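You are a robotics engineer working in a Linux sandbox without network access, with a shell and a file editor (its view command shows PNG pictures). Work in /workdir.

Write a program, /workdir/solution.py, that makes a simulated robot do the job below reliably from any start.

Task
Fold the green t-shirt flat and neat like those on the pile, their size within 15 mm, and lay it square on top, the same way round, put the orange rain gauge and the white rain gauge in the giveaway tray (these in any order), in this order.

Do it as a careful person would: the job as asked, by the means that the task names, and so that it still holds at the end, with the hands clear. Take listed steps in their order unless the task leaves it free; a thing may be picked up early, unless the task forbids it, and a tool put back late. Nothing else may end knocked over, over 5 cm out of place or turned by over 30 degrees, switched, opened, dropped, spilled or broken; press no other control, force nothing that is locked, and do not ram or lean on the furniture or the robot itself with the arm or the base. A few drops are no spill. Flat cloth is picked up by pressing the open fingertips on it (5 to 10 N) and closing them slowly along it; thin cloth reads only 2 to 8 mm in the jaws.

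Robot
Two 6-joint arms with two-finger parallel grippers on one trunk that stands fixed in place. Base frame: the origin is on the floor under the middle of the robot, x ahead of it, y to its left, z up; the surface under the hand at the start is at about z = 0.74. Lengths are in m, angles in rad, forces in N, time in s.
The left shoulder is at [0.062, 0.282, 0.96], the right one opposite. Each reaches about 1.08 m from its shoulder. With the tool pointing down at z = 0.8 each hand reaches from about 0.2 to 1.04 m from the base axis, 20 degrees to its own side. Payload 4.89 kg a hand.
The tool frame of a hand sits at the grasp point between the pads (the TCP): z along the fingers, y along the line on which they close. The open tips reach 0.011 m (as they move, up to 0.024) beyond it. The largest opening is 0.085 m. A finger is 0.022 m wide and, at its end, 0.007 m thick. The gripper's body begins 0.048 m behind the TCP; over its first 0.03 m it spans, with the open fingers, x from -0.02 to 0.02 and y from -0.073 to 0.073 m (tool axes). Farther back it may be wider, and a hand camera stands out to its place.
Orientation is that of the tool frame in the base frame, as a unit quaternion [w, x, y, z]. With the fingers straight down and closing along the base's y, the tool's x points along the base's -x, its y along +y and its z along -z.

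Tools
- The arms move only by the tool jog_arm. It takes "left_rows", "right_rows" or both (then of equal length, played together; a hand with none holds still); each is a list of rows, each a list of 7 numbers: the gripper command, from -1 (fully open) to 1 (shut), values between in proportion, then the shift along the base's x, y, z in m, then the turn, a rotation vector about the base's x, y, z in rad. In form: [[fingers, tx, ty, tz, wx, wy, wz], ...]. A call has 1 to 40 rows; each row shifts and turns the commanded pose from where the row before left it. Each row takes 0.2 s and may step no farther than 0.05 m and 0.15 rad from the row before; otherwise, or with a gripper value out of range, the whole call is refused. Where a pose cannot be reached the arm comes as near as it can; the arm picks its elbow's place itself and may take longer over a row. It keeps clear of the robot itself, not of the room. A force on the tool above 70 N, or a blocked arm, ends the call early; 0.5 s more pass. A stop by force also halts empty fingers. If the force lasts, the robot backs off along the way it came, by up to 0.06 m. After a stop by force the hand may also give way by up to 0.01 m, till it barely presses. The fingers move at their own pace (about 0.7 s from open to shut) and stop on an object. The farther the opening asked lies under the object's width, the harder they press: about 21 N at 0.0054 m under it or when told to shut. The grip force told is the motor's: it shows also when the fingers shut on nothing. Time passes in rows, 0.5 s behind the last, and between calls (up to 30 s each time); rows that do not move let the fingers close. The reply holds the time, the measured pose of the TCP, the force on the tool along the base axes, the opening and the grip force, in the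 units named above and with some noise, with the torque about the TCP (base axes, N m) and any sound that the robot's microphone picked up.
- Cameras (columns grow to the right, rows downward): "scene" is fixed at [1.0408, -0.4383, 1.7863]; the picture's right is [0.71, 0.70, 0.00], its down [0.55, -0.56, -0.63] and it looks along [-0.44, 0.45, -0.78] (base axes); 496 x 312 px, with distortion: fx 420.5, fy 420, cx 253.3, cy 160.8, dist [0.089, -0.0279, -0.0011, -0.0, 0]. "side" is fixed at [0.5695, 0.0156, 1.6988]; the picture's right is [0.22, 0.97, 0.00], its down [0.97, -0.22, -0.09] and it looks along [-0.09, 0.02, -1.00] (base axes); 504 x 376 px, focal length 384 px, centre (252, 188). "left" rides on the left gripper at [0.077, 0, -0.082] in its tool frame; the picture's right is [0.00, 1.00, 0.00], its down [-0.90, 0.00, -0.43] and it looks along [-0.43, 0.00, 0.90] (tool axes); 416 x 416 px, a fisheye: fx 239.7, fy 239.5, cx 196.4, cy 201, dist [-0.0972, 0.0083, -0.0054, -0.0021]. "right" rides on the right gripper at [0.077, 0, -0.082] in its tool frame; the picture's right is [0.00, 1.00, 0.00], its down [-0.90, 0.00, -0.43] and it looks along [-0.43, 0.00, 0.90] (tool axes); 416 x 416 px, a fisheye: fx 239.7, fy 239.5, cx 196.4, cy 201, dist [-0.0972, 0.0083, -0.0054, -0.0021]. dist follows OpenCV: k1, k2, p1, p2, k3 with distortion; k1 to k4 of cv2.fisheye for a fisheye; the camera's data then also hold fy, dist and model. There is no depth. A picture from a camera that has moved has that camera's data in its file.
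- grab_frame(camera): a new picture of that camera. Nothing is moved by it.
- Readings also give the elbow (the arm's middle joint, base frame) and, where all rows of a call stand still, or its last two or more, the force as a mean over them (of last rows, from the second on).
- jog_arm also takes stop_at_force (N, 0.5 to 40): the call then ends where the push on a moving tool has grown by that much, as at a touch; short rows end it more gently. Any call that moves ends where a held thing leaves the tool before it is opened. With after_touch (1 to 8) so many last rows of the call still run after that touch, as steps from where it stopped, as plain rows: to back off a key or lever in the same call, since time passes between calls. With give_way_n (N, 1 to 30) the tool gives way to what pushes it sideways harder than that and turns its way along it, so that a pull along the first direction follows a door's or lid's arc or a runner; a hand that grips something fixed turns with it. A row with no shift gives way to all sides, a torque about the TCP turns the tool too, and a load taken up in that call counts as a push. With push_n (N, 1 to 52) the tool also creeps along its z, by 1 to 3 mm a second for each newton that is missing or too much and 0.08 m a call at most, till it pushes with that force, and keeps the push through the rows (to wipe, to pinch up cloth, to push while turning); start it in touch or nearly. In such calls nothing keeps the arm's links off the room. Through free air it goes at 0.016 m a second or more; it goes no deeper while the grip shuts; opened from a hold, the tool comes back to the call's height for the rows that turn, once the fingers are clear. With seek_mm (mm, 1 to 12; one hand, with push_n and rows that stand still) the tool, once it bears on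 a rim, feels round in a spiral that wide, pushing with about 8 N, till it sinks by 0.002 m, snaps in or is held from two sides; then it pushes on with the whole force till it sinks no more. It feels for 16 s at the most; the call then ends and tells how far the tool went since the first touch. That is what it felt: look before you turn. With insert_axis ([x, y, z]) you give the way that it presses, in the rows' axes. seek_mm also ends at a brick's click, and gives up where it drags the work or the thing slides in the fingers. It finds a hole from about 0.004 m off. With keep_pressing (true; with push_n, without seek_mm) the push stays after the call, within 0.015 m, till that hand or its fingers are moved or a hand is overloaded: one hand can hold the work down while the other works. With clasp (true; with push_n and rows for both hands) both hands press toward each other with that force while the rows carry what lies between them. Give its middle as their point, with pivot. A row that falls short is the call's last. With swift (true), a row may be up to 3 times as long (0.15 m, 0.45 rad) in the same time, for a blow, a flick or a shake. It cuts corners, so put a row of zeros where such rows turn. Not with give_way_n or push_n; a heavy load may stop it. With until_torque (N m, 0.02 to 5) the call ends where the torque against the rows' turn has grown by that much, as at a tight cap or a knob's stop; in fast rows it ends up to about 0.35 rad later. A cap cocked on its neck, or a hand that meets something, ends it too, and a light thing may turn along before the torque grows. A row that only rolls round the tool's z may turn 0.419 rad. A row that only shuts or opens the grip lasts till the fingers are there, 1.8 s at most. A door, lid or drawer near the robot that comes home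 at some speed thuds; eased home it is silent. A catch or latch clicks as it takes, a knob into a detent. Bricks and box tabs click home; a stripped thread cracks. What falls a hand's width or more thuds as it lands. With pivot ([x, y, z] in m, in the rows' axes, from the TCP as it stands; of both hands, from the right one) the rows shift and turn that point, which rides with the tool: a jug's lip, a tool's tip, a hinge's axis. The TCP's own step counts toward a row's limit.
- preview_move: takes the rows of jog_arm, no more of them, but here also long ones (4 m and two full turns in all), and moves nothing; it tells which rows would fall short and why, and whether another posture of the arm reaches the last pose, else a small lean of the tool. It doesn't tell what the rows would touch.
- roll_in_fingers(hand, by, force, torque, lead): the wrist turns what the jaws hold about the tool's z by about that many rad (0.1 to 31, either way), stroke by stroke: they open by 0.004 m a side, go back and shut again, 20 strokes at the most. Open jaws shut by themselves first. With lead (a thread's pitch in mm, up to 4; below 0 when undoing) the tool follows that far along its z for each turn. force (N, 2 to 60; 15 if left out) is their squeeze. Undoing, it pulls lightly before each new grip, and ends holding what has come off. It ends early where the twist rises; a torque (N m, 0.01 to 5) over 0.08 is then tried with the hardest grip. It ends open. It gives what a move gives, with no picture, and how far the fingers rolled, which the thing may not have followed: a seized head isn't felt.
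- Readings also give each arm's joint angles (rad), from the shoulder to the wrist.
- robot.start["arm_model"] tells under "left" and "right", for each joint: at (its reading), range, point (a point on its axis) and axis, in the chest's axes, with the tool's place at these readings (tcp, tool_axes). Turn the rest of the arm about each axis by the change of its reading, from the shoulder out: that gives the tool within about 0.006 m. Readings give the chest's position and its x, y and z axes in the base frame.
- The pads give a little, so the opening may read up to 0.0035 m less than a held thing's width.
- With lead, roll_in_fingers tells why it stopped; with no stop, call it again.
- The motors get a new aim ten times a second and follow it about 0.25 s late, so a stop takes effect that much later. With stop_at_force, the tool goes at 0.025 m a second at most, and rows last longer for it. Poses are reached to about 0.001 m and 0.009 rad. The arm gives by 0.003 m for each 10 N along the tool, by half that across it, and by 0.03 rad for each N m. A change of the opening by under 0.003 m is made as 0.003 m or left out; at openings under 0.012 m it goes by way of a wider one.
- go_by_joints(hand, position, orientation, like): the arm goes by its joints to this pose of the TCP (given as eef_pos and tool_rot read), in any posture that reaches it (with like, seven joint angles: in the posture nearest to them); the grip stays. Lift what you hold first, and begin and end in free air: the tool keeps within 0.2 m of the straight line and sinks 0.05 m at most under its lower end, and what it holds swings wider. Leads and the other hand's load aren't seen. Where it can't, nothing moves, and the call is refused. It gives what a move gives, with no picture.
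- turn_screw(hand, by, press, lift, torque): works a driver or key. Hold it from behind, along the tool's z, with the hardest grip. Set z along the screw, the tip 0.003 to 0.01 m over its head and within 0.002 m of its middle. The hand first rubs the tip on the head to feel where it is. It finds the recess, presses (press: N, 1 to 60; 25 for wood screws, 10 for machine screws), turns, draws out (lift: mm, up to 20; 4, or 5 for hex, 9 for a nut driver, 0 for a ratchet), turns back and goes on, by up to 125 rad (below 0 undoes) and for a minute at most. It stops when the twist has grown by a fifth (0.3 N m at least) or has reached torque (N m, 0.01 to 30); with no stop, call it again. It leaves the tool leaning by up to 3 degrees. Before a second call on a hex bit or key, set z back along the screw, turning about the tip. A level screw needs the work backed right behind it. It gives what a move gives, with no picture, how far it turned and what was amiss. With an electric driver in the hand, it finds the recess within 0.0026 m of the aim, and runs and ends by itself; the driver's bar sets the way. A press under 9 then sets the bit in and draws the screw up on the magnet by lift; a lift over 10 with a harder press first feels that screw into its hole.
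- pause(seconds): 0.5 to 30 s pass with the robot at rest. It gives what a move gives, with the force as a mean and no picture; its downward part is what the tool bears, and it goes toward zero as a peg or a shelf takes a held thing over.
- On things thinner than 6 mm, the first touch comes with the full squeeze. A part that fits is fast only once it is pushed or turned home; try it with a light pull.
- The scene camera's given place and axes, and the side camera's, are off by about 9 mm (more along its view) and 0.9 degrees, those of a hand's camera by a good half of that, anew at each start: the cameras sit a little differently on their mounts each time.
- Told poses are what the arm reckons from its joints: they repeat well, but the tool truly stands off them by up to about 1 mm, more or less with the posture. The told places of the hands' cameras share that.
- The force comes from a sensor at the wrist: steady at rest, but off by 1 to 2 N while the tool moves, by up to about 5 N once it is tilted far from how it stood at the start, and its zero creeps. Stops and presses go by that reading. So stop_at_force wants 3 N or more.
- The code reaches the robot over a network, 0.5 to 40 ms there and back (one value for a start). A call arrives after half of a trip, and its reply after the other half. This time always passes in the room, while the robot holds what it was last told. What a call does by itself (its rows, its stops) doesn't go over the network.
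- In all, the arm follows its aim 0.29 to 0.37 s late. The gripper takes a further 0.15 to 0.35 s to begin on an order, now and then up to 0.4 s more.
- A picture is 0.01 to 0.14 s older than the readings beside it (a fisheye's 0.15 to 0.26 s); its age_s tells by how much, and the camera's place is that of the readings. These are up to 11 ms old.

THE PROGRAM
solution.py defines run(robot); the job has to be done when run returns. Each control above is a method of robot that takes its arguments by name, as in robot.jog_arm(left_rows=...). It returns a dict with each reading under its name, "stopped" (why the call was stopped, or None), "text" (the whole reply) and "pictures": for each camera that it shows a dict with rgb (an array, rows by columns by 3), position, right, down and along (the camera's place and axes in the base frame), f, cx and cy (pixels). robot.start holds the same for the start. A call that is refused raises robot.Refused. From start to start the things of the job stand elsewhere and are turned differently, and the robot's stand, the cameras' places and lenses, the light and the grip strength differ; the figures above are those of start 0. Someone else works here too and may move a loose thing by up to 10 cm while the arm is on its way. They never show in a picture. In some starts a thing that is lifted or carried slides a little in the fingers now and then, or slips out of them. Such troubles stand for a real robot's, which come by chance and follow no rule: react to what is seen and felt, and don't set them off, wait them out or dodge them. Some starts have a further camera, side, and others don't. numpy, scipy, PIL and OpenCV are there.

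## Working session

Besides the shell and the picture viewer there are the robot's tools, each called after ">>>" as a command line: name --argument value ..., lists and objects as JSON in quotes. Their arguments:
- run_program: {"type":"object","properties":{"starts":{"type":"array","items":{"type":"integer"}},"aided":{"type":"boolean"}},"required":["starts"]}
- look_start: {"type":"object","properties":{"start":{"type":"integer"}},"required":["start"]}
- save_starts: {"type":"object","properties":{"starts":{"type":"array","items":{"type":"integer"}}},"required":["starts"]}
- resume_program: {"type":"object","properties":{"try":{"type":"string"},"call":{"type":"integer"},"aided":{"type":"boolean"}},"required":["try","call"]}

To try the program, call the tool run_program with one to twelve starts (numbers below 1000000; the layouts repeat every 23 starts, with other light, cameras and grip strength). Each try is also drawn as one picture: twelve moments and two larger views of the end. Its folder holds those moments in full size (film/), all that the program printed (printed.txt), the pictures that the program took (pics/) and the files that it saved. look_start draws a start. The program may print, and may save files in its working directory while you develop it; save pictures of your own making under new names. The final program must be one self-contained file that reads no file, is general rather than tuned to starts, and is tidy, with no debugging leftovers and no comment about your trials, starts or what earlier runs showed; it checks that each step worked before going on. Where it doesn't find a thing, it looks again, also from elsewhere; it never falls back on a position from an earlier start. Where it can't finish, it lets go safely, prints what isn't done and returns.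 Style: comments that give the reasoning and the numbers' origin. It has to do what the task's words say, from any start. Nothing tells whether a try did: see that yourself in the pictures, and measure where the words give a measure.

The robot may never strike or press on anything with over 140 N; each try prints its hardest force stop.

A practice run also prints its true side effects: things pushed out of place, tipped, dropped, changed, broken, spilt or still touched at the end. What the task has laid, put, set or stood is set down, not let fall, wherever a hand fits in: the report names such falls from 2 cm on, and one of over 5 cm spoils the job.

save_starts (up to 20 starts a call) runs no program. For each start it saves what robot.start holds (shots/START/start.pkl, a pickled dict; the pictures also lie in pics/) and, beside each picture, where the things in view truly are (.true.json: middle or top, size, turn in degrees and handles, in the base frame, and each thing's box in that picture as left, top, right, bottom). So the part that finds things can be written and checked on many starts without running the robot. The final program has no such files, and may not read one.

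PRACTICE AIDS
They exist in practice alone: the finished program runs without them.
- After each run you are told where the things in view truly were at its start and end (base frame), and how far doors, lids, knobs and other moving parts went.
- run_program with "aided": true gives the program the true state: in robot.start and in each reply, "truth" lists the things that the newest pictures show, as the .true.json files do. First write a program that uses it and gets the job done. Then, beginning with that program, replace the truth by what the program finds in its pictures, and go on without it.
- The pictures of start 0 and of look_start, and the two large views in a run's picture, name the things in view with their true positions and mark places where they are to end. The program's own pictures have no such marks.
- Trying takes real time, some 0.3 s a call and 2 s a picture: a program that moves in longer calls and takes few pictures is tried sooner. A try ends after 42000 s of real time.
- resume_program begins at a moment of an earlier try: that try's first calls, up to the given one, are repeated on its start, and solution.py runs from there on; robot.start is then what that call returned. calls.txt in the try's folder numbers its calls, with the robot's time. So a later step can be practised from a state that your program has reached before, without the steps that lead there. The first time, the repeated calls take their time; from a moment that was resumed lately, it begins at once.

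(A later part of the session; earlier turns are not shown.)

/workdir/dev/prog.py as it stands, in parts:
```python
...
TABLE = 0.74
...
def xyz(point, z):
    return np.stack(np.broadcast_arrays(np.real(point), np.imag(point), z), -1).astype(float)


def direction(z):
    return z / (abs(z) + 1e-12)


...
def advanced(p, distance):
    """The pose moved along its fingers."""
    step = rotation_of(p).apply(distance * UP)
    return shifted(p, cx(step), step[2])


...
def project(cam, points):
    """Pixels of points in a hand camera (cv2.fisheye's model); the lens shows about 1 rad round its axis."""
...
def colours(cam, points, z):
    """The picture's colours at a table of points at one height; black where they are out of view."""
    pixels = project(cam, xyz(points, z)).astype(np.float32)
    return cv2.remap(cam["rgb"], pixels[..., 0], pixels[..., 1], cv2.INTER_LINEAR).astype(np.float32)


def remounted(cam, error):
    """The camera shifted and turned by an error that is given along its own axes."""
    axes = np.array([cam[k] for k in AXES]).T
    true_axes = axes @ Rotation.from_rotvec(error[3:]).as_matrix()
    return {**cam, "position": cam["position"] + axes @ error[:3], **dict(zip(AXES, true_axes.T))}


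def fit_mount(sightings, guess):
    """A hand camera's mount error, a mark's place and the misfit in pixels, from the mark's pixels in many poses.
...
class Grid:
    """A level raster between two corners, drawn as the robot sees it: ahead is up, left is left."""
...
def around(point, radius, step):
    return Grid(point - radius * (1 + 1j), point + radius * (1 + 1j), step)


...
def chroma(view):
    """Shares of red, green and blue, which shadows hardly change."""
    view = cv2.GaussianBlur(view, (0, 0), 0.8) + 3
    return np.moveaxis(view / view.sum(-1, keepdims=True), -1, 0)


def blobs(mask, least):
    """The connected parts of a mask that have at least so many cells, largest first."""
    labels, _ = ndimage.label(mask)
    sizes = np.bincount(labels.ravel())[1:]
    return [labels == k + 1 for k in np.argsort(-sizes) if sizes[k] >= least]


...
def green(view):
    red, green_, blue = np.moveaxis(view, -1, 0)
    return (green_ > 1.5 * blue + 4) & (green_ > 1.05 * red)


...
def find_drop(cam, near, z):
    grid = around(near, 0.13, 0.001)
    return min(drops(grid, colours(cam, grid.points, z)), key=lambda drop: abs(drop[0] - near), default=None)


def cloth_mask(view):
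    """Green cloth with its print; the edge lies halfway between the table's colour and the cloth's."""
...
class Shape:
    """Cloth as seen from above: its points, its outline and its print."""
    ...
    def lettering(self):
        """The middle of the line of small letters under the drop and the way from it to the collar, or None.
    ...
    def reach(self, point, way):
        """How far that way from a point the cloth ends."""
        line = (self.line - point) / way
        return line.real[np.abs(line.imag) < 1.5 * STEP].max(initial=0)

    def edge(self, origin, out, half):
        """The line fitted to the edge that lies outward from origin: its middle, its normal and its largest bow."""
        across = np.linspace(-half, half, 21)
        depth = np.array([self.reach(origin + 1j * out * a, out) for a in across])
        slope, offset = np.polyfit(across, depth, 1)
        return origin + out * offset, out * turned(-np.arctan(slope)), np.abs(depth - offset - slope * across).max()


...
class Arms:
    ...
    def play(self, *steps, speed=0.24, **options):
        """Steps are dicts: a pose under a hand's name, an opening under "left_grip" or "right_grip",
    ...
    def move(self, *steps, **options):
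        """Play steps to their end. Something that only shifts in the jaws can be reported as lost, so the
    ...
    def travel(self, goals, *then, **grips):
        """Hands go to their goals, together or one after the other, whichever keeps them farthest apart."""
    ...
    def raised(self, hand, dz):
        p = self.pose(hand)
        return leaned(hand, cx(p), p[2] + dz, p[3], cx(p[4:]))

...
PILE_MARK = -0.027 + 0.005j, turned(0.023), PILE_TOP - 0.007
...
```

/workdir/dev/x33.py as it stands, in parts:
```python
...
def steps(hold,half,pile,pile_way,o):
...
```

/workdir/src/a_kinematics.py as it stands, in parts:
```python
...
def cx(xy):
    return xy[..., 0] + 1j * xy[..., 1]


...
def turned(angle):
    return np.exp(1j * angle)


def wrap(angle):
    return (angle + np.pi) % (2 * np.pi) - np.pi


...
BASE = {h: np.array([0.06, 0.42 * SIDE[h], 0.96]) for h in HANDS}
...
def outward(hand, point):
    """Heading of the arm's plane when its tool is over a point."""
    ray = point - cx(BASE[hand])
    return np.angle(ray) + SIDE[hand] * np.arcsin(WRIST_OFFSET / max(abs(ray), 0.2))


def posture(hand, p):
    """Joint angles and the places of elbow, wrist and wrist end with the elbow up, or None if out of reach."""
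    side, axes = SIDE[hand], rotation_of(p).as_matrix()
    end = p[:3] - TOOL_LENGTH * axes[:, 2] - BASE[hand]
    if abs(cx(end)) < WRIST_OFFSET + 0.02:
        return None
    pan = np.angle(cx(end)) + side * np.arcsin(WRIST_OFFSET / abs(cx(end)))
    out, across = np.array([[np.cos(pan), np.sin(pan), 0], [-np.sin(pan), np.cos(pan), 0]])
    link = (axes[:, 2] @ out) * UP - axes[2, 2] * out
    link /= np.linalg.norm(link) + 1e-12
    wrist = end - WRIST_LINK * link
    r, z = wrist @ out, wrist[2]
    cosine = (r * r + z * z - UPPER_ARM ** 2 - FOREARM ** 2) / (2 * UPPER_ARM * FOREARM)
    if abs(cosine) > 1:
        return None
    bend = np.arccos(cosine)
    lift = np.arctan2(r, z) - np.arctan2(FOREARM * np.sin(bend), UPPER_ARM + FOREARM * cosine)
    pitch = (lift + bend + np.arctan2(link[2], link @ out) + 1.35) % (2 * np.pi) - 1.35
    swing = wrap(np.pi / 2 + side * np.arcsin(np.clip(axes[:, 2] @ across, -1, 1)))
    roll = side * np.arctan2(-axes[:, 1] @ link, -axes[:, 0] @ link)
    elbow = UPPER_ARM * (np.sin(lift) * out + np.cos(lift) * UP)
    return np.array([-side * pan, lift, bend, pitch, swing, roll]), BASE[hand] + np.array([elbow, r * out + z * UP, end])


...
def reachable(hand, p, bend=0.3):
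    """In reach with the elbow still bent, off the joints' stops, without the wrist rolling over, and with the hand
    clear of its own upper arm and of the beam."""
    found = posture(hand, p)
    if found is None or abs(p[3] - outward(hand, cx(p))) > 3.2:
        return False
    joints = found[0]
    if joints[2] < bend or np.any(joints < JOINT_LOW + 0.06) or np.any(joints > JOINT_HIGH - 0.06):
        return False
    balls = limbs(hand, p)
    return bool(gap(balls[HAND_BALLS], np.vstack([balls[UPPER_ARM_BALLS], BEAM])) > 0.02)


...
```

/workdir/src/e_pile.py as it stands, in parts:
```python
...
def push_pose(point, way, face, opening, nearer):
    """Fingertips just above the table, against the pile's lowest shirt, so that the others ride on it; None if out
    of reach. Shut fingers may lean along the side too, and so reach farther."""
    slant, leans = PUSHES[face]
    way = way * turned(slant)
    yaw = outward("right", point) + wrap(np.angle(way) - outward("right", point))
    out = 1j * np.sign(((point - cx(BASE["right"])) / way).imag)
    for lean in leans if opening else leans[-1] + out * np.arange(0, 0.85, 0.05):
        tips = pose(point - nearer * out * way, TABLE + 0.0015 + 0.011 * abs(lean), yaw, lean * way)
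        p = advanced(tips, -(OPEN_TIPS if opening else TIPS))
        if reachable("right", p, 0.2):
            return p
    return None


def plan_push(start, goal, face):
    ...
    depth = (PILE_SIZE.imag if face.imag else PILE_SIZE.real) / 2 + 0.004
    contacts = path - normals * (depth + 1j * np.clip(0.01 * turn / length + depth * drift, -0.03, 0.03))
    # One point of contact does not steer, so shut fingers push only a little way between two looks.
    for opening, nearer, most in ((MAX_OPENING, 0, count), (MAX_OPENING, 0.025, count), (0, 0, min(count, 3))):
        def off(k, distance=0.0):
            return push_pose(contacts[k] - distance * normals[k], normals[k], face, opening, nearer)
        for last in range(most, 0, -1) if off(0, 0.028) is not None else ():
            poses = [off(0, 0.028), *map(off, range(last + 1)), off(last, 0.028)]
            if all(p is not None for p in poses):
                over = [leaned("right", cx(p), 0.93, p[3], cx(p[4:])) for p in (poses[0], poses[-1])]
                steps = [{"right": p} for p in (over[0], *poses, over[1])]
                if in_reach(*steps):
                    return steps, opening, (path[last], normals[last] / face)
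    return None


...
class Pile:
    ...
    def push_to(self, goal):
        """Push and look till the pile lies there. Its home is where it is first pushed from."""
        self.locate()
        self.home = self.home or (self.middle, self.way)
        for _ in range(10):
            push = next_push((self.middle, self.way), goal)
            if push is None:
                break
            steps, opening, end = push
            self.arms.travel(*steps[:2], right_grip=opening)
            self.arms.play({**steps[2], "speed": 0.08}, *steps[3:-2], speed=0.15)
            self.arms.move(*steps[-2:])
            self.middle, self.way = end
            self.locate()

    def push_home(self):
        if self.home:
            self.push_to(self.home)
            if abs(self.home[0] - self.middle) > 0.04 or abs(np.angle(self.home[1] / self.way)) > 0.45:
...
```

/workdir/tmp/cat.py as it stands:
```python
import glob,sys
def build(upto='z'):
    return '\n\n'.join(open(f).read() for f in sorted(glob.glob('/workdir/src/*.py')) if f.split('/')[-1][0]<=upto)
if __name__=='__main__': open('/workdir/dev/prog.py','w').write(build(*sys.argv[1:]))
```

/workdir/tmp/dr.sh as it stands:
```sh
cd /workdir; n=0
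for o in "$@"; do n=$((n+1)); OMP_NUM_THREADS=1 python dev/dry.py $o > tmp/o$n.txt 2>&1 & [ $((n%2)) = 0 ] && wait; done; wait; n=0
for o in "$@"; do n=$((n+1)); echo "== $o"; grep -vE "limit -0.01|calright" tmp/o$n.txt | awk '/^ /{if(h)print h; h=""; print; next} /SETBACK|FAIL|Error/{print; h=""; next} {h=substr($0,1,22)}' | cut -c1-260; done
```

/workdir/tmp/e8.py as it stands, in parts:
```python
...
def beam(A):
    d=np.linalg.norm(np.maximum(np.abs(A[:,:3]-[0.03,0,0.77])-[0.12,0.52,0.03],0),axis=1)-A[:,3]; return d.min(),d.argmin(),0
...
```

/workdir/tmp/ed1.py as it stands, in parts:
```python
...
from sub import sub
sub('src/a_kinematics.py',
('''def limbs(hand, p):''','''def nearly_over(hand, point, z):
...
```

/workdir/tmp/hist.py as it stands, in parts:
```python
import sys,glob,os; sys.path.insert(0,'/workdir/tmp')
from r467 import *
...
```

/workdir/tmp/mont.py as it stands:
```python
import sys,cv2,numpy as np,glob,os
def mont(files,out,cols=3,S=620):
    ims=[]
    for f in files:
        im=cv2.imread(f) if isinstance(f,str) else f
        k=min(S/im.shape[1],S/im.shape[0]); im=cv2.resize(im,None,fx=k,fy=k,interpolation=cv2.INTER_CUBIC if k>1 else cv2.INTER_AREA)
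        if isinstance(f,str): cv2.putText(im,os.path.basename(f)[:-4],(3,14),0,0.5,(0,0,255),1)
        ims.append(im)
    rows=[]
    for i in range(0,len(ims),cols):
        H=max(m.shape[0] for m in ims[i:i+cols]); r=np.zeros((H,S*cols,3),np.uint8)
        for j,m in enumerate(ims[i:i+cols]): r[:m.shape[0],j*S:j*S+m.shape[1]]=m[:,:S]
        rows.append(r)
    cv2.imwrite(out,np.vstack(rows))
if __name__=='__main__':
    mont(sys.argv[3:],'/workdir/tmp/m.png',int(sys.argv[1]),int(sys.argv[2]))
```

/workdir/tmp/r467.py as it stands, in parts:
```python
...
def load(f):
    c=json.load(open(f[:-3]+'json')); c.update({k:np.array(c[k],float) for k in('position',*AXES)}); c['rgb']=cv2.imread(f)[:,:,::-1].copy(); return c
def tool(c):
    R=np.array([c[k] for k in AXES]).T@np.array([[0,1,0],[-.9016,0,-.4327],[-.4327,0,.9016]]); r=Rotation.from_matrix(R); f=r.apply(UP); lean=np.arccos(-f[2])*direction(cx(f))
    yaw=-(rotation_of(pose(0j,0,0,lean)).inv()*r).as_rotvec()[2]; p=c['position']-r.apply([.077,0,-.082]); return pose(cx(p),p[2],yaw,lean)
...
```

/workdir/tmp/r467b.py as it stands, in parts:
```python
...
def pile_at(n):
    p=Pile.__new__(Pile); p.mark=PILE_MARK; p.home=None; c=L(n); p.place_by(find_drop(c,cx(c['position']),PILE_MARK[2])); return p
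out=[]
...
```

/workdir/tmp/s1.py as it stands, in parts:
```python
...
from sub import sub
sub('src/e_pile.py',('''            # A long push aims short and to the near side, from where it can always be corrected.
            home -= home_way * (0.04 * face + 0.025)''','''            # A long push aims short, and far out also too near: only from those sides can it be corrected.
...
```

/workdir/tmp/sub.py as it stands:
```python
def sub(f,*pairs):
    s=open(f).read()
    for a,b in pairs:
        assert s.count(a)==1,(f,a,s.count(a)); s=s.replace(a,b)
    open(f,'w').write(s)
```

```bash
cd /workdir; cp -r src old/src055; cat > tmp/e57.py <<'EOF'
import sys; sys.path.insert(0,'/workdir/tmp')
from sub import sub
sub('src/a_kinematics.py',
("""    roll = side * np.arctan2(-axes[:, 1] @ link, -axes[:, 0] @ link)
""","""    # The wrist cannot roll over, so the yaw tells which way round it has turned.
    twist = p[3] - pan
    roll = side * (twist + wrap(np.arctan2(-axes[:, 1] @ link, -axes[:, 0] @ link) - twist))
"""),
('''    """In reach with the elbow still bent, off the joints' stops, without the wrist rolling over, and with the hand
    clear of its own upper arm and of the beam."""
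    found = posture(hand, p)
    if found is None or abs(p[3] - outward(hand, cx(p))) > 3.2:
''','''    """In reach with the elbow still bent, off the joints' stops, and with the hand clear of its own upper arm
    and of the beam."""
    found = posture(hand, p)
    if found is None:
'''))
sub('src/e_pile.py',
("""    yaw = outward("right", point) + wrap(np.angle(way) - outward("right", point))
    out = 1j * np.sign(((point - cx(BASE["right"])) / way).imag)
    for lean in leans if opening else leans[-1] + out * np.arange(0, 0.85, 0.05):
""","""    yaws = np.angle(way) - np.array([0, 2 * np.pi]) * np.sign(way.imag)
    out = 1j * np.sign(((point - cx(BASE["right"])) / way).imag)
    for lean, yaw in product(leans if opening else leans[-1] + out * np.arange(0, 0.85, 0.05), yaws):
"""),
("""            if all(p is not None for p in poses):
""","""            if all(p is not None and abs(p[3] - poses[0][3]) < np.pi for p in poses):
"""),
("""            self.arms.travel(*steps[:2], right_grip=opening)
            self.arms.play({**steps[2], "speed": 0.08}, *steps[3:-2], speed=0.15)
            self.arms.move(*steps[-2:])
            self.middle, self.way = end
""","""            try:
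                self.arms.travel(*steps[:2], right_grip=opening)
                self.arms.play({**steps[2], "speed": 0.08}, *steps[3:-2], speed=0.15)
                self.middle, self.way = end
                self.arms.move(*steps[-2:])
            except Setback as setback:
                print("Once more:", setback)
                self.arms.move({"right": self.arms.raised("right", 0.15)})
"""))
EOF
python tmp/e57.py; python tmp/cat.py; python tmp/r467b.py; (bash tmp/dr.sh "" "flaw=1 again=1" > tmp/dr.out 2>&1 &) ; ls runs | tail -50 | tr '\n' ' '; cat tmp/hist.py; nproc
```

```text
goal [[0.58 -0.401j 0.921-0.389j]] at [0.616-0.417j 0.951-0.31j ] can lay True
[ 0.652 -0.419  1.07   0.004 -0.001 -0.001] [-0.227  0.214  1.52   1.733  1.572 -0.231] 0.252 0.532
[ 0.758 -0.502  0.93  -3.457 -0.177  0.426] [-0.417  0.708  1.126  1.489  1.259  2.985] 0.252 0.579
[ 0.758 -0.502  0.767 -3.457 -0.177  0.426] [-0.417  0.876  1.272  1.803  1.259  2.985] 0.252 0.549
[ 0.731 -0.493  0.767 -3.457 -0.177  0.426] [-0.421  0.82   1.385  1.858  1.261  2.981] 0.252 0.524
[ 0.709 -0.491  0.767 -3.499 -0.141  0.48 ] [-0.452  0.774  1.488  1.91   1.208  2.982] 0.252 0.497
[ 0.687 -0.488  0.767 -3.542 -0.101  0.531] [-0.484  0.731  1.589  1.962  1.156  2.982] 0.252 0.468
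[ 0.713 -0.499  0.767 -3.542 -0.101  0.531] [-0.481  0.781  1.49   1.914  1.155  2.985] 0.252 0.492
[ 0.713 -0.499  0.93  -3.542 -0.101  0.531] [-0.481  0.583  1.36   1.587  1.155  2.985] 0.252 0.535
goal [[0.58 -0.4j   0.921-0.389j]] at [0.607-0.395j 0.937-0.351j] can lay True
[ 0.642 -0.397  1.07   0.009  0.003  0.003] [-0.194  0.189  1.551  1.743  1.567 -0.203] 0.252 0.523
[ 0.754 -0.459  0.93  -3.5   -0.088  0.62 ] [-0.429  0.665  1.25   1.542  1.055  2.971] 0.252 0.575
[ 0.754 -0.459  0.767 -3.5   -0.088  0.62 ] [-0.429  0.855  1.372  1.855  1.055  2.971] 0.252 0.521
[ 0.728 -0.45   0.767 -3.5   -0.088  0.62 ] [-0.432  0.803  1.478  1.907  1.056  2.968] 0.252 0.496
[ 0.699 -0.448  0.767 -3.542 -0.062  0.623] [-0.454  0.744  1.601  1.982  1.048  2.99 ] 0.252 0.464
[ 0.725 -0.459  0.767 -3.542 -0.062  0.623] [-0.452  0.793  1.503  1.933  1.048  2.992] 0.252 0.488
[ 0.725 -0.459  0.93  -3.542 -0.062  0.623] [-0.452  0.586  1.384  1.608  1.048  2.992] 0.252 0.547
goal [[0.58 -0.4j   0.921-0.389j]] at [0.616-0.415j 0.95 -0.311j] can lay True
[ 0.652 -0.417  1.07   0.007  0.002  0.   ] [-0.223  0.212  1.523  1.736  1.57  -0.23 ] 0.252 0.532
[ 0.757 -0.499  0.93  -3.458 -0.176  0.426] [-0.414  0.705  1.132  1.493  1.258  2.989] 0.252 0.578
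[ 0.757 -0.499  0.767 -3.458 -0.176  0.426] [-0.414  0.874  1.278  1.807  1.258  2.989] 0.252 0.548
[ 0.731 -0.49   0.767 -3.458 -0.176  0.426] [-0.418  0.817  1.39   1.862  1.259  2.985] 0.252 0.523
[ 0.709 -0.489  0.767 -3.5   -0.141  0.48 ] [-0.449  0.773  1.491  1.913  1.207  2.985] 0.252 0.496
[ 0.687 -0.486  0.767 -3.542 -0.101  0.531] [-0.481  0.73   1.591  1.964  1.155  2.985] 0.252 0.468
[ 0.713 -0.497  0.767 -3.542 -0.101  0.531] [-0.478  0.78   1.491  1.916  1.154  2.988] 0.252 0.492
[ 0.713 -0.497  0.93  -3.542 -0.101  0.531] [-0.478  0.582  1.362  1.589  1.154  2.988] 0.252 0.535
033_start102 034_start102 035_start102 036_start102 037_start102 038_start102 039_start102 040_start102 041_start102 042_start102 043_start102 044_start102 045_start102 046_start102 047_start111 048_start111 049_start111 050_start111 051_start111 052_start230 052_start231 052_start233 052_start238 052_start239 052_start250 053_start232 053_start241 053_start243 053_start244 053_start251 053_start252 054_start232 054_start234 054_start238 054_start245 054_start246 054_start248 055_start462 055_start464 055_start465 055_start466 055_start467 055_start470 055_start472 055_start475 055_start476 055_start477 055_start478 055_start479 056_start467 import sys,glob,os; sys.path.insert(0,'/workdir/tmp')
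from r467 import *
from mont import mont
V=[]; x0=float(sys.argv[3])
for f in sorted(glob.glob('/workdir/runs/%s/pics/*_right.png'%sys.argv[1])):
    if int(os.path.basename(f)[:3])<int(sys.argv[2]): continue
    c=load(f); g=Grid(x0-0.1-0.6j,x0+0.65+0.3j,0.003); v=np.clip(colours(c,g.points,TABLE),0,255).astype('u1')[:,:,::-1].copy(); cv2.putText(v,os.path.basename(f)[:3],(3,14),0,0.5,(0,0,255),1); V.append(v)
mont(V,'/workdir/tmp/m2.png',7,270)
2
```

```bash
cd /workdir; sleep 150; cat tmp/dr.out; cat > tmp/e58.py <<'EOF'
import sys; sys.path.insert(0,'/workdir/tmp')
from sub import sub
sub('src/e_pile.py',
("""    yaws = np.angle(way) - np.array([0, 2 * np.pi]) * np.sign(way.imag)
""","""    # The camera is turned away from the pile, except at its far side, where the wrist's roll would not suffice.
    yaw = np.angle(-way if face == -1 else way)
"""),
("""    for lean, yaw in product(leans if opening else leans[-1] + out * np.arange(0, 0.85, 0.05), yaws):
""","""    for lean in leans if opening else leans[-1] + out * np.arange(0, 0.85, 0.05):
"""),
("""            if all(p is not None and abs(p[3] - poses[0][3]) < np.pi for p in poses):
""","""            if all(p is not None for p in poses):
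"""))
EOF
echo
```

```text
== 
10 | 0.2 | OK | t=222 
       gap 0.022 halve:1411>fold_half:1382>release:1212
20 | 0.6 | OK | t=236 
       gap 0.021 halve:1411>fold_half:1382>release:1212
== flaw=1 again=1
2 | 0.55 | OK | t=426 
       pile -0.075 take_off_pile:1523>pinch:1195>travel:649
5 | 0.6 | OK | t=420 c
       pile 0.005 take_off_pile:1523>pinch:1195>travel:649
10 | 0.2 | OK | t=365 
       gap 0.022 halve:1411>fold_half:1382>release:1212
17 | 0.25 | OK | t=417
       pile -0.0 take_off_pile:1523>pinch:1195>travel:649
19 | 0.65 | OK | t=433
       pile -0.075 take_off_pile:1523>pinch:1195>travel:649
20 | 0.6 | OK | t=398 
       gap 0.021 halve:1411>fold_half:1382>release:1212
22 | 0.55 | OK | t=428
       pile -0.075 take_off_pile:1523>pinch:1195>travel:649
```

```bash
cd /workdir; python tmp/e58.py; python tmp/cat.py; python tmp/r467b.py | head -9
cat > tmp/sm0.py <<'EOF'
"""Collect halved and laid views from unaided runs: calibrated cams. -> tmp/sm.pkl"""
import sys,glob,pickle,os; sys.path.insert(0,'/workdir/tmp')
from r467 import *
out=pickle.load(open('/workdir/tmp/sm.pkl','rb')) if os.path.exists('/workdir/tmp/sm.pkl') else {}
for D in sorted(sum((glob.glob('/workdir/runs/%s_start*'%r) for r in sys.argv[1:]),[])):
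    F=sorted(glob.glob(D+'/pics/*_right.png')); name=os.path.basename(D)
    cams=[load(f) for f in F[2:14]]
    d=find_drop(cams[0],cx(cams[0]['position']),PILE_MARK[2])
    err,mark=np.zeros(6),xyz(d[0],PILE_MARK[2])
    for _ in range(2):
        seen=[(c,find_drop(remounted(c,err),cx(mark),mark[2])) for c in cams]
        err,mark,mis=fit_mount([(c,project(remounted(c,err),xyz(d[0],mark[2]))) for c,d in seen if d],mark)
    H=[];Ld=[]
    for f in F[14:]:
        c=remounted(load(f),err); n=int(os.path.basename(f)[:3]); t=tool(c); aim=cx(t)+(t[2]-TABLE)*np.tan(abs(cx(t[4:])))*direction(cx(t[4:])); dist=(t[2]-TABLE)/np.cos(abs(cx(t[4:])))
        if abs(dist-0.39)<0.02:
            g=around(aim,0.4,0.0015); v=colours(c,g.points,TABLE+.004); B=blobs(cloth_mask(v),0.01/g.step**2)
            if not B: continue
            s=Shape(g,v,min(B,key=lambda b:abs(g.points[b].mean()-aim))); m=s.lettering()
            if m and abs(s.edge(m[0],-m[1],0.11)[0]-m[0])<0.07 and abs(m[0]-aim)<0.2: H.append((n,c,aim))
        elif abs(dist-0.32)<0.02: Ld.append((n,c,aim))
    out[name]=(H,Ld); print(name,'%.2f'%mis,[h[0] for h in H],[h[0] for h in Ld])
pickle.dump(out,open('/workdir/tmp/sm.pkl','wb'))
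EOF
python tmp/sm0.py 052 053 054 055
```

```text
goal [[0.58 -0.401j 0.921-0.389j]] at [0.616-0.417j 0.951-0.31j ] can lay True
[ 0.652 -0.419  1.07   0.004 -0.001 -0.001] [-0.227  0.214  1.52   1.733  1.572 -0.231] 0.252 0.532
[ 0.757 -0.493  0.93  -0.316 -0.285  0.093] [-0.299  0.724  1.072  1.496  1.566  0.016] 0.252 0.578
[ 0.757 -0.493  0.755 -0.316 -0.285  0.093] [-0.299  0.897  1.237  1.834  1.566  0.016] 0.252 0.534
[ 0.73  -0.485  0.755 -0.316 -0.285  0.093] [-0.298  0.84   1.35   1.89   1.566  0.017] 0.252 0.508
[ 0.709 -0.482  0.755 -0.358 -0.281  0.105] [-0.307  0.797  1.436  1.933  1.556  0.048] 0.252 0.488
[ 0.688 -0.478  0.755 -0.4   -0.276  0.117] [-0.316  0.756  1.518  1.975  1.546  0.081] 0.252 0.467
[ 0.714 -0.489  0.755 -0.4   -0.276  0.117] [-0.319  0.806  1.418  1.925  1.547  0.077] 0.252 0.493
[ 0.714 -0.489  0.93  -0.4   -0.276  0.117] [-0.319  0.611  1.263  1.576  1.547  0.077] 0.252 0.536
052_start230 0.19 [162, 180] [164, 167, 172, 178, 207, 209, 214, 220]Traceback (most recent call last):
  File "/workdir/tmp/sm0.py", line 9, in <module>
    err,mark=np.zeros(6),xyz(d[0],PILE_MARK[2])
                             ~^^^
TypeError: 'NoneType' object is not subscriptable
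```

```bash
cd /workdir; sed -i "s/    d=find_drop(cams\[0\],cx(cams\[0\]\['position'\]),PILE_MARK\[2\])/    t=tool(cams[0]); d=find_drop(cams[0],cx(advanced(t,0.32))-0.06,PILE_MARK[2])/" tmp/sm0.py; python tmp/sm0.py 052 053 054 055
```

```text
052_start230 0.19 [162, 180] [164, 167, 172, 178, 207, 209, 214, 220]Traceback (most recent call last):
  File "/workdir/tmp/sm0.py", line 9, in <module>
    err,mark=np.zeros(6),xyz(d[0],PILE_MARK[2])
                             ~^^^
TypeError: 'NoneType' object is not subscriptable
```

```bash
cd /workdir; python - <<'EOF'
import re
s=open('tmp/sm0.py').read()
s=s.replace("F[2:14]","F[3:13]").replace("t=tool(cams[0]); d=find_drop(cams[0],cx(advanced(t,0.32))-0.06,PILE_MARK[2])","d=next(d for d in (find_drop(c,cx(advanced(tool(c),0.32))-0.06,PILE_MARK[2]) for c in map(load,F[2:5])) if d)")
open('tmp/sm0.py','w').write(s)
EOF
python tmp/sm0.py 052 053 054 055
```

```text
052_start230 0.20 [162, 180] [164, 167, 172, 178, 207, 209, 214, 220]
052_start231 0.17 [144, 163] [147, 149, 155, 161, 190, 192, 198, 203]
052_start233 0.24 [146, 170] [148, 150, 156, 162, 168, 197, 199, 205, 210, 216]
052_start238 0.16 [144, 146, 170] [148, 151, 156, 162, 168, 197, 199, 204, 210, 215]
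052_start239 0.14 [144, 163] [147, 149, 155, 160, 190, 192, 198, 203]
052_start250 0.29 [201, 224] [203, 206, 211, 217, 222, 250, 252, 257, 263]
053_start232 0.23 [147, 171] [150, 152, 158, 163, 169, 200, 202, 208, 213, 219]
053_start241 0.32 [146, 164] [149, 151, 157, 162, 191, 193, 198, 204]
053_start243 0.19 [143, 161] [145, 147, 153, 159, 188, 190, 196]
053_start244 0.14 [146, 165] [149, 151, 157, 163, 192, 194, 200, 205]
053_start251 0.16 [144, 163] [147, 149, 155, 161, 191, 193, 198, 204]
053_start252 0.34 [151, 153, 176] [155, 157, 163, 169, 174, 203, 205, 211, 216, 222]
054_start232 0.25 [147, 189, 212, 283, 311, 333] [191, 193, 199, 204, 210, 239, 254, 264, 270, 275, 281, 313, 315, 320, 325, 331, 362, 377, 382, 388, 393]
054_start234 0.35 [148, 172] [150, 152, 158, 164, 170, 199, 201, 203, 205, 207, 217, 223, 228, 234]
054_start238 0.14 [144, 146, 170] [149, 151, 157, 163, 168, 198, 200, 202, 204, 206, 214, 220, 225, 231]
054_start245 0.17 [147, 166] [150, 152, 158, 163, 193, 195, 197, 199, 201, 211, 216, 222]
054_start246 0.26 [140, 152, 327, 339, 398, 400, 424, 436] [142, 144, 150, 180, 182, 184, 186, 188, 198, 208, 214, 329, 331, 337, 363, 365, 367, 369, 371, 381, 390, 396, 427, 429, 434, 460, 462, 464, 466, 468, 477, 483]
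054_start248 0.29 [137, 156] [140, 142, 148, 154, 183, 187, 199, 204, 210]
055_start462 0.24 [381, 383, 405] [385, 387, 392, 398, 403, 430, 432, 437, 443, 448]
055_start464 0.23 [147, 171] [150, 152, 158, 163, 169, 198, 200, 206, 211, 217]
055_start465 0.35 [152, 176] [154, 156, 162, 168, 174, 205, 207, 212, 218, 223]
055_start466 0.19 [144, 163] [147, 149, 155, 160, 190, 192, 197, 203]
055_start467 0.28 [142, 190, 242] [144, 146, 152, 158, 168, 182, 188, 192, 194, 200, 206, 215, 229, 234, 240, 244, 246, 252, 257, 267, 280, 285, 287]
055_start470 0.19 [138, 141, 153] [143, 145, 151, 180, 182, 188]
055_start472 0.27 [148, 172] [151, 153, 159, 164, 170, 199, 201, 207, 212, 218]
055_start475 0.21 [146, 165] [149, 151, 157, 162, 192, 194, 200, 205]
055_start476 0.14 [139, 152] [142, 144, 150, 179, 181, 187]
055_start477 0.21 [180, 203] [182, 185, 190, 196, 201, 229, 231, 237, 242, 248]
055_start478 0.27 [143, 161] [145, 147, 153, 159, 188, 190, 196, 201]
055_start479 0.35 [156, 185] [34, 158, 160, 166, 172, 177, 183, 215, 217, 222, 228, 233]
```

```bash
cd /workdir; cat > tmp/sm1.py <<'EOF'
import sys,glob,pickle,os; sys.path.insert(0,'/workdir/tmp')
from r467 import *
from mont import mont
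out=pickle.load(open('/workdir/tmp/sm.pkl','rb')); V=[]
def dropsize(g,v,near):
    cloth, blue = green(v), chroma(v)[2]
    ink = ndimage.binary_fill_holes(cloth) & (blue > 0.5 * (np.median(blue[cloth]) + 0.45))
    m=min(blobs(ink, 0.0012 / g.step ** 2),key=lambda m:abs(g.points[m].mean()-near)); P=g.points[m]-g.points[m].mean()
    ax=direction(np.sqrt(np.sum(P**2))); Q=P/ax
    return len(P)*g.step**2*1e6,np.ptp(Q.real)*1e3,np.ptp(Q.imag)*1e3,Q.real.std()/Q.imag.std()
for name,(H,Ld) in out.items():
    if sys.argv[1:] and name[:3] not in sys.argv[1:]: continue
    last=-99
    for n,c,aim in H:
        if n-last<40: continue
        last=n
        g=around(aim,0.4,0.0015); v=colours(c,g.points,TABLE+.004); B=blobs(cloth_mask(v),0.01/g.step**2)
        s=Shape(g,v,min(B,key=lambda b:abs(g.points[b].mean()-aim))); m=s.lettering(); fold,o,bow=s.edge(m[0],-m[1],0.11)
        print(name,n,'drop area %.0f len %.0f wid %.0f ratio %.2f'%dropsize(g,v,s.drop),'drop-letters %.0f below %.0f bow %.1f skew %.3f'%(abs(s.drop-m[0])*1e3,abs(fold-m[0])*1e3,bow*1e3,np.angle(-o/m[1])),np.round([1e3*s.reach(fold+1j*o*a,-o) for a in(-0.1,-0.058,0,0.058,0.1)]),'collar',np.round([1e3*s.reach(m[0]+1j*m[1]*a,m[1]) for a in(-0.149,-0.058,0.058,0.149)]))
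        G=Grid(-0.04-0.3j,0.3+0.3j,0.0015); w=np.clip(colours(c,fold-o*G.points,TABLE+.004),0,255).astype('u1')[:,:,::-1].copy(); cv2.putText(w,'%s %d'%(name[-3:],n),(3,14),0,0.5,(0,0,255),1); V.append(w)
V+=[V[0]*0]*(-len(V)%5)
cv2.imwrite('/workdir/tmp/m.png',np.vstack([np.hstack(V[i:i+5]) for i in range(0,len(V),5)]))
EOF
python tmp/sm1.py
```

```text
052_start230 162 drop area 2644 len 80 wid 50 ratio 1.61 drop-letters 57 below 37 bow 0.7 skew 0.002 [238. 242. 244. 244. 243.] collar [201. 207. 205. 199.]
052_start231 144 drop area 2619 len 80 wid 48 ratio 1.62 drop-letters 57 below 37 bow 1.2 skew -0.006 [239. 245. 243. 244. 242.] collar [201. 207. 208. 201.]
052_start233 146 drop area 2599 len 78 wid 48 ratio 1.61 drop-letters 58 below 37 bow 0.7 skew -0.028 [239. 244. 244. 243. 240.] collar [195. 206. 208. 206.]
052_start238 144 drop area 2702 len 80 wid 50 ratio 1.61 drop-letters 58 below 32 bow 1.6 skew -0.027 [248. 248. 249. 247. 247.] collar [204. 213. 218. 218.]
052_start239 144 drop area 2650 len 80 wid 50 ratio 1.60 drop-letters 57 below 38 bow 0.7 skew 0.002 [234. 245. 240. 243. 239.] collar [199. 204. 207. 194.]
052_start250 201 drop area 2581 len 80 wid 48 ratio 1.61 drop-letters 58 below 41 bow 1.7 skew 0.003 [246. 249. 250. 247. 246.] collar [200. 207. 209. 199.]
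053_start232 147 drop area 2668 len 81 wid 50 ratio 1.61 drop-letters 58 below 41 bow 1.8 skew 0.019 [239. 247. 249. 249. 248.] collar [199. 210. 205. 185.]
053_start241 146 drop area 2486 len 77 wid 47 ratio 1.61 drop-letters 57 below 38 bow 0.8 skew -0.030 [242. 242. 246. 246. 239.] collar [176. 206. 206. 206.]
053_start243 143 drop area 2628 len 80 wid 50 ratio 1.59 drop-letters 57 below 41 bow 1.8 skew 0.004 [238. 248. 244. 243. 242.] collar [195. 203. 207. 194.]
053_start244 146 drop area 2765 len 81 wid 50 ratio 1.61 drop-letters 58 below 41 bow 0.8 skew -0.005 [239. 246. 243. 246. 237.] collar [190. 204. 206. 199.]
053_start251 144 drop area 2642 len 78 wid 50 ratio 1.59 drop-letters 58 below 40 bow 1.2 skew -0.008 [241. 249. 242. 243. 240.] collar [196. 204. 210. 200.]
053_start252 151 drop area 2686 len 80 wid 50 ratio 1.62 drop-letters 60 below 38 bow 1.3 skew -0.029 [246. 248. 250. 248. 247.] collar [191. 210. 212. 208.]
054_start232 147 drop area 2642 len 80 wid 50 ratio 1.63 drop-letters 58 below 28 bow 1.6 skew 0.070 [245. 251. 254. 258. 258.] collar [209. 235. 222. 204.]
054_start232 189 drop area 2648 len 80 wid 50 ratio 1.61 drop-letters 58 below 36 bow 0.9 skew -0.003 [242. 244. 247. 247. 246.] collar [207. 211. 209. 205.]
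054_start232 283 drop area 2421 len 76 wid 47 ratio 1.64 drop-letters 55 below 37 bow 32.1 skew 0.049 [187. 201. 212. 222.   0.] collar [  0. 177. 165. 134.]
054_start232 333 drop area 2642 len 81 wid 50 ratio 1.62 drop-letters 57 below 38 bow 0.7 skew -0.010 [240. 244. 245. 245. 245.] collar [199. 206. 207. 203.]
054_start234 148 drop area 2660 len 81 wid 50 ratio 1.63 drop-letters 57 below 33 bow 1.5 skew -0.023 [243. 251. 251. 249. 246.] collar [205. 215. 219. 196.]
054_start238 144 drop area 2729 len 81 wid 50 ratio 1.61 drop-letters 58 below 33 bow 0.8 skew -0.022 [243. 242. 244. 244. 243.] collar [204. 209. 210. 212.]
054_start245 147 drop area 2628 len 80 wid 50 ratio 1.61 drop-letters 57 below 36 bow 1.0 skew -0.044 [245. 249. 250. 249. 247.] collar [201. 210. 214. 208.]
054_start246 140 drop area 2657 len 80 wid 50 ratio 1.61 drop-letters 58 below 29 bow 1.2 skew -0.027 [248. 248. 250. 249. 246.] collar [205. 218. 221. 221.]
054_start246 327 drop area 2606 len 78 wid 50 ratio 1.55 drop-letters 53 below 35 bow 1.6 skew -0.036 [251. 252. 254. 252. 243.] collar [191. 216. 220. 214.]
054_start246 398 drop area 1771 len 65 wid 43 ratio 1.63 drop-letters 50 below 29 bow 20.5 skew 0.108 [192. 198. 203. 195.   0.] collar [  0. 142. 169. 156.]
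054_start248 137 drop area 2686 len 80 wid 50 ratio 1.58 drop-letters 57 below 34 bow 1.6 skew -0.029 [238. 239. 244. 245. 244.] collar [204. 208. 206. 202.]
055_start462 381 drop area 2308 len 73 wid 48 ratio 1.46 drop-letters 55 below 38 bow 2.4 skew -0.016 [247. 248. 248. 245. 243.] collar [198. 207. 212. 205.]
055_start464 147 drop area 2585 len 78 wid 50 ratio 1.58 drop-letters 57 below 37 bow 0.6 skew -0.006 [249. 250. 249. 247. 246.] collar [197. 210. 214. 213.]
055_start465 152 drop area 2819 len 84 wid 51 ratio 1.65 drop-letters 56 below 35 bow 1.3 skew -0.020 [243. 249. 250. 251. 251.] collar [204. 215. 213. 202.]
055_start466 144 drop area 2720 len 80 wid 50 ratio 1.59 drop-letters 58 below 39 bow 1.0 skew -0.010 [235. 245. 241. 242. 242.] collar [199. 203. 207. 191.]
055_start467 142 drop area 2693 len 81 wid 50 ratio 1.64 drop-letters 58 below 40 bow 2.2 skew 0.029 [243. 245. 248. 248. 246.] collar [209. 210. 204. 196.]
055_start467 190 drop area 2711 len 81 wid 50 ratio 1.63 drop-letters 58 below 40 bow 1.9 skew 0.027 [243. 245. 248. 249. 247.] collar [209. 210. 204. 196.]
055_start467 242 drop area 2707 len 81 wid 50 ratio 1.62 drop-letters 58 below 40 bow 1.9 skew 0.028 [243. 245. 248. 248. 247.] collar [209. 210. 204. 196.]
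055_start470 138 drop area 2570 len 78 wid 50 ratio 1.58 drop-letters 57 below 42 bow 2.3 skew -0.026 [236. 247. 241. 245. 245.] collar [193. 206. 208. 196.]
055_start472 148 drop area 2642 len 80 wid 50 ratio 1.60 drop-letters 57 below 36 bow 0.7 skew 0.019 [240. 244. 248. 247. 246.] collar [213. 212. 207. 194.]
055_start475 146 drop area 2599 len 80 wid 50 ratio 1.59 drop-letters 57 below 34 bow 0.6 skew -0.009 [245. 246. 247. 246. 244.] collar [205. 212. 213. 213.]
055_start476 139 drop area 2673 len 81 wid 50 ratio 1.61 drop-letters 58 below 36 bow 0.9 skew -0.034 [240. 242. 245. 245. 243.] collar [199. 208. 209. 208.]
055_start477 180 drop area 2509 len 77 wid 48 ratio 1.61 drop-letters 56 below 35 bow 1.5 skew 0.020 [248. 252. 256. 255. 252.] collar [216. 221. 216. 202.]
055_start478 143 drop area 2581 len 78 wid 48 ratio 1.59 drop-letters 58 below 39 bow 1.0 skew 0.001 [235. 247. 241. 244. 245.] collar [204. 205. 208. 194.]
055_start479 156 drop area 2718 len 80 wid 51 ratio 1.56 drop-letters 57 below 36 bow 0.7 skew 0.014 [243. 247. 248. 247. 248.] collar [207. 212. 210. 199.]
```

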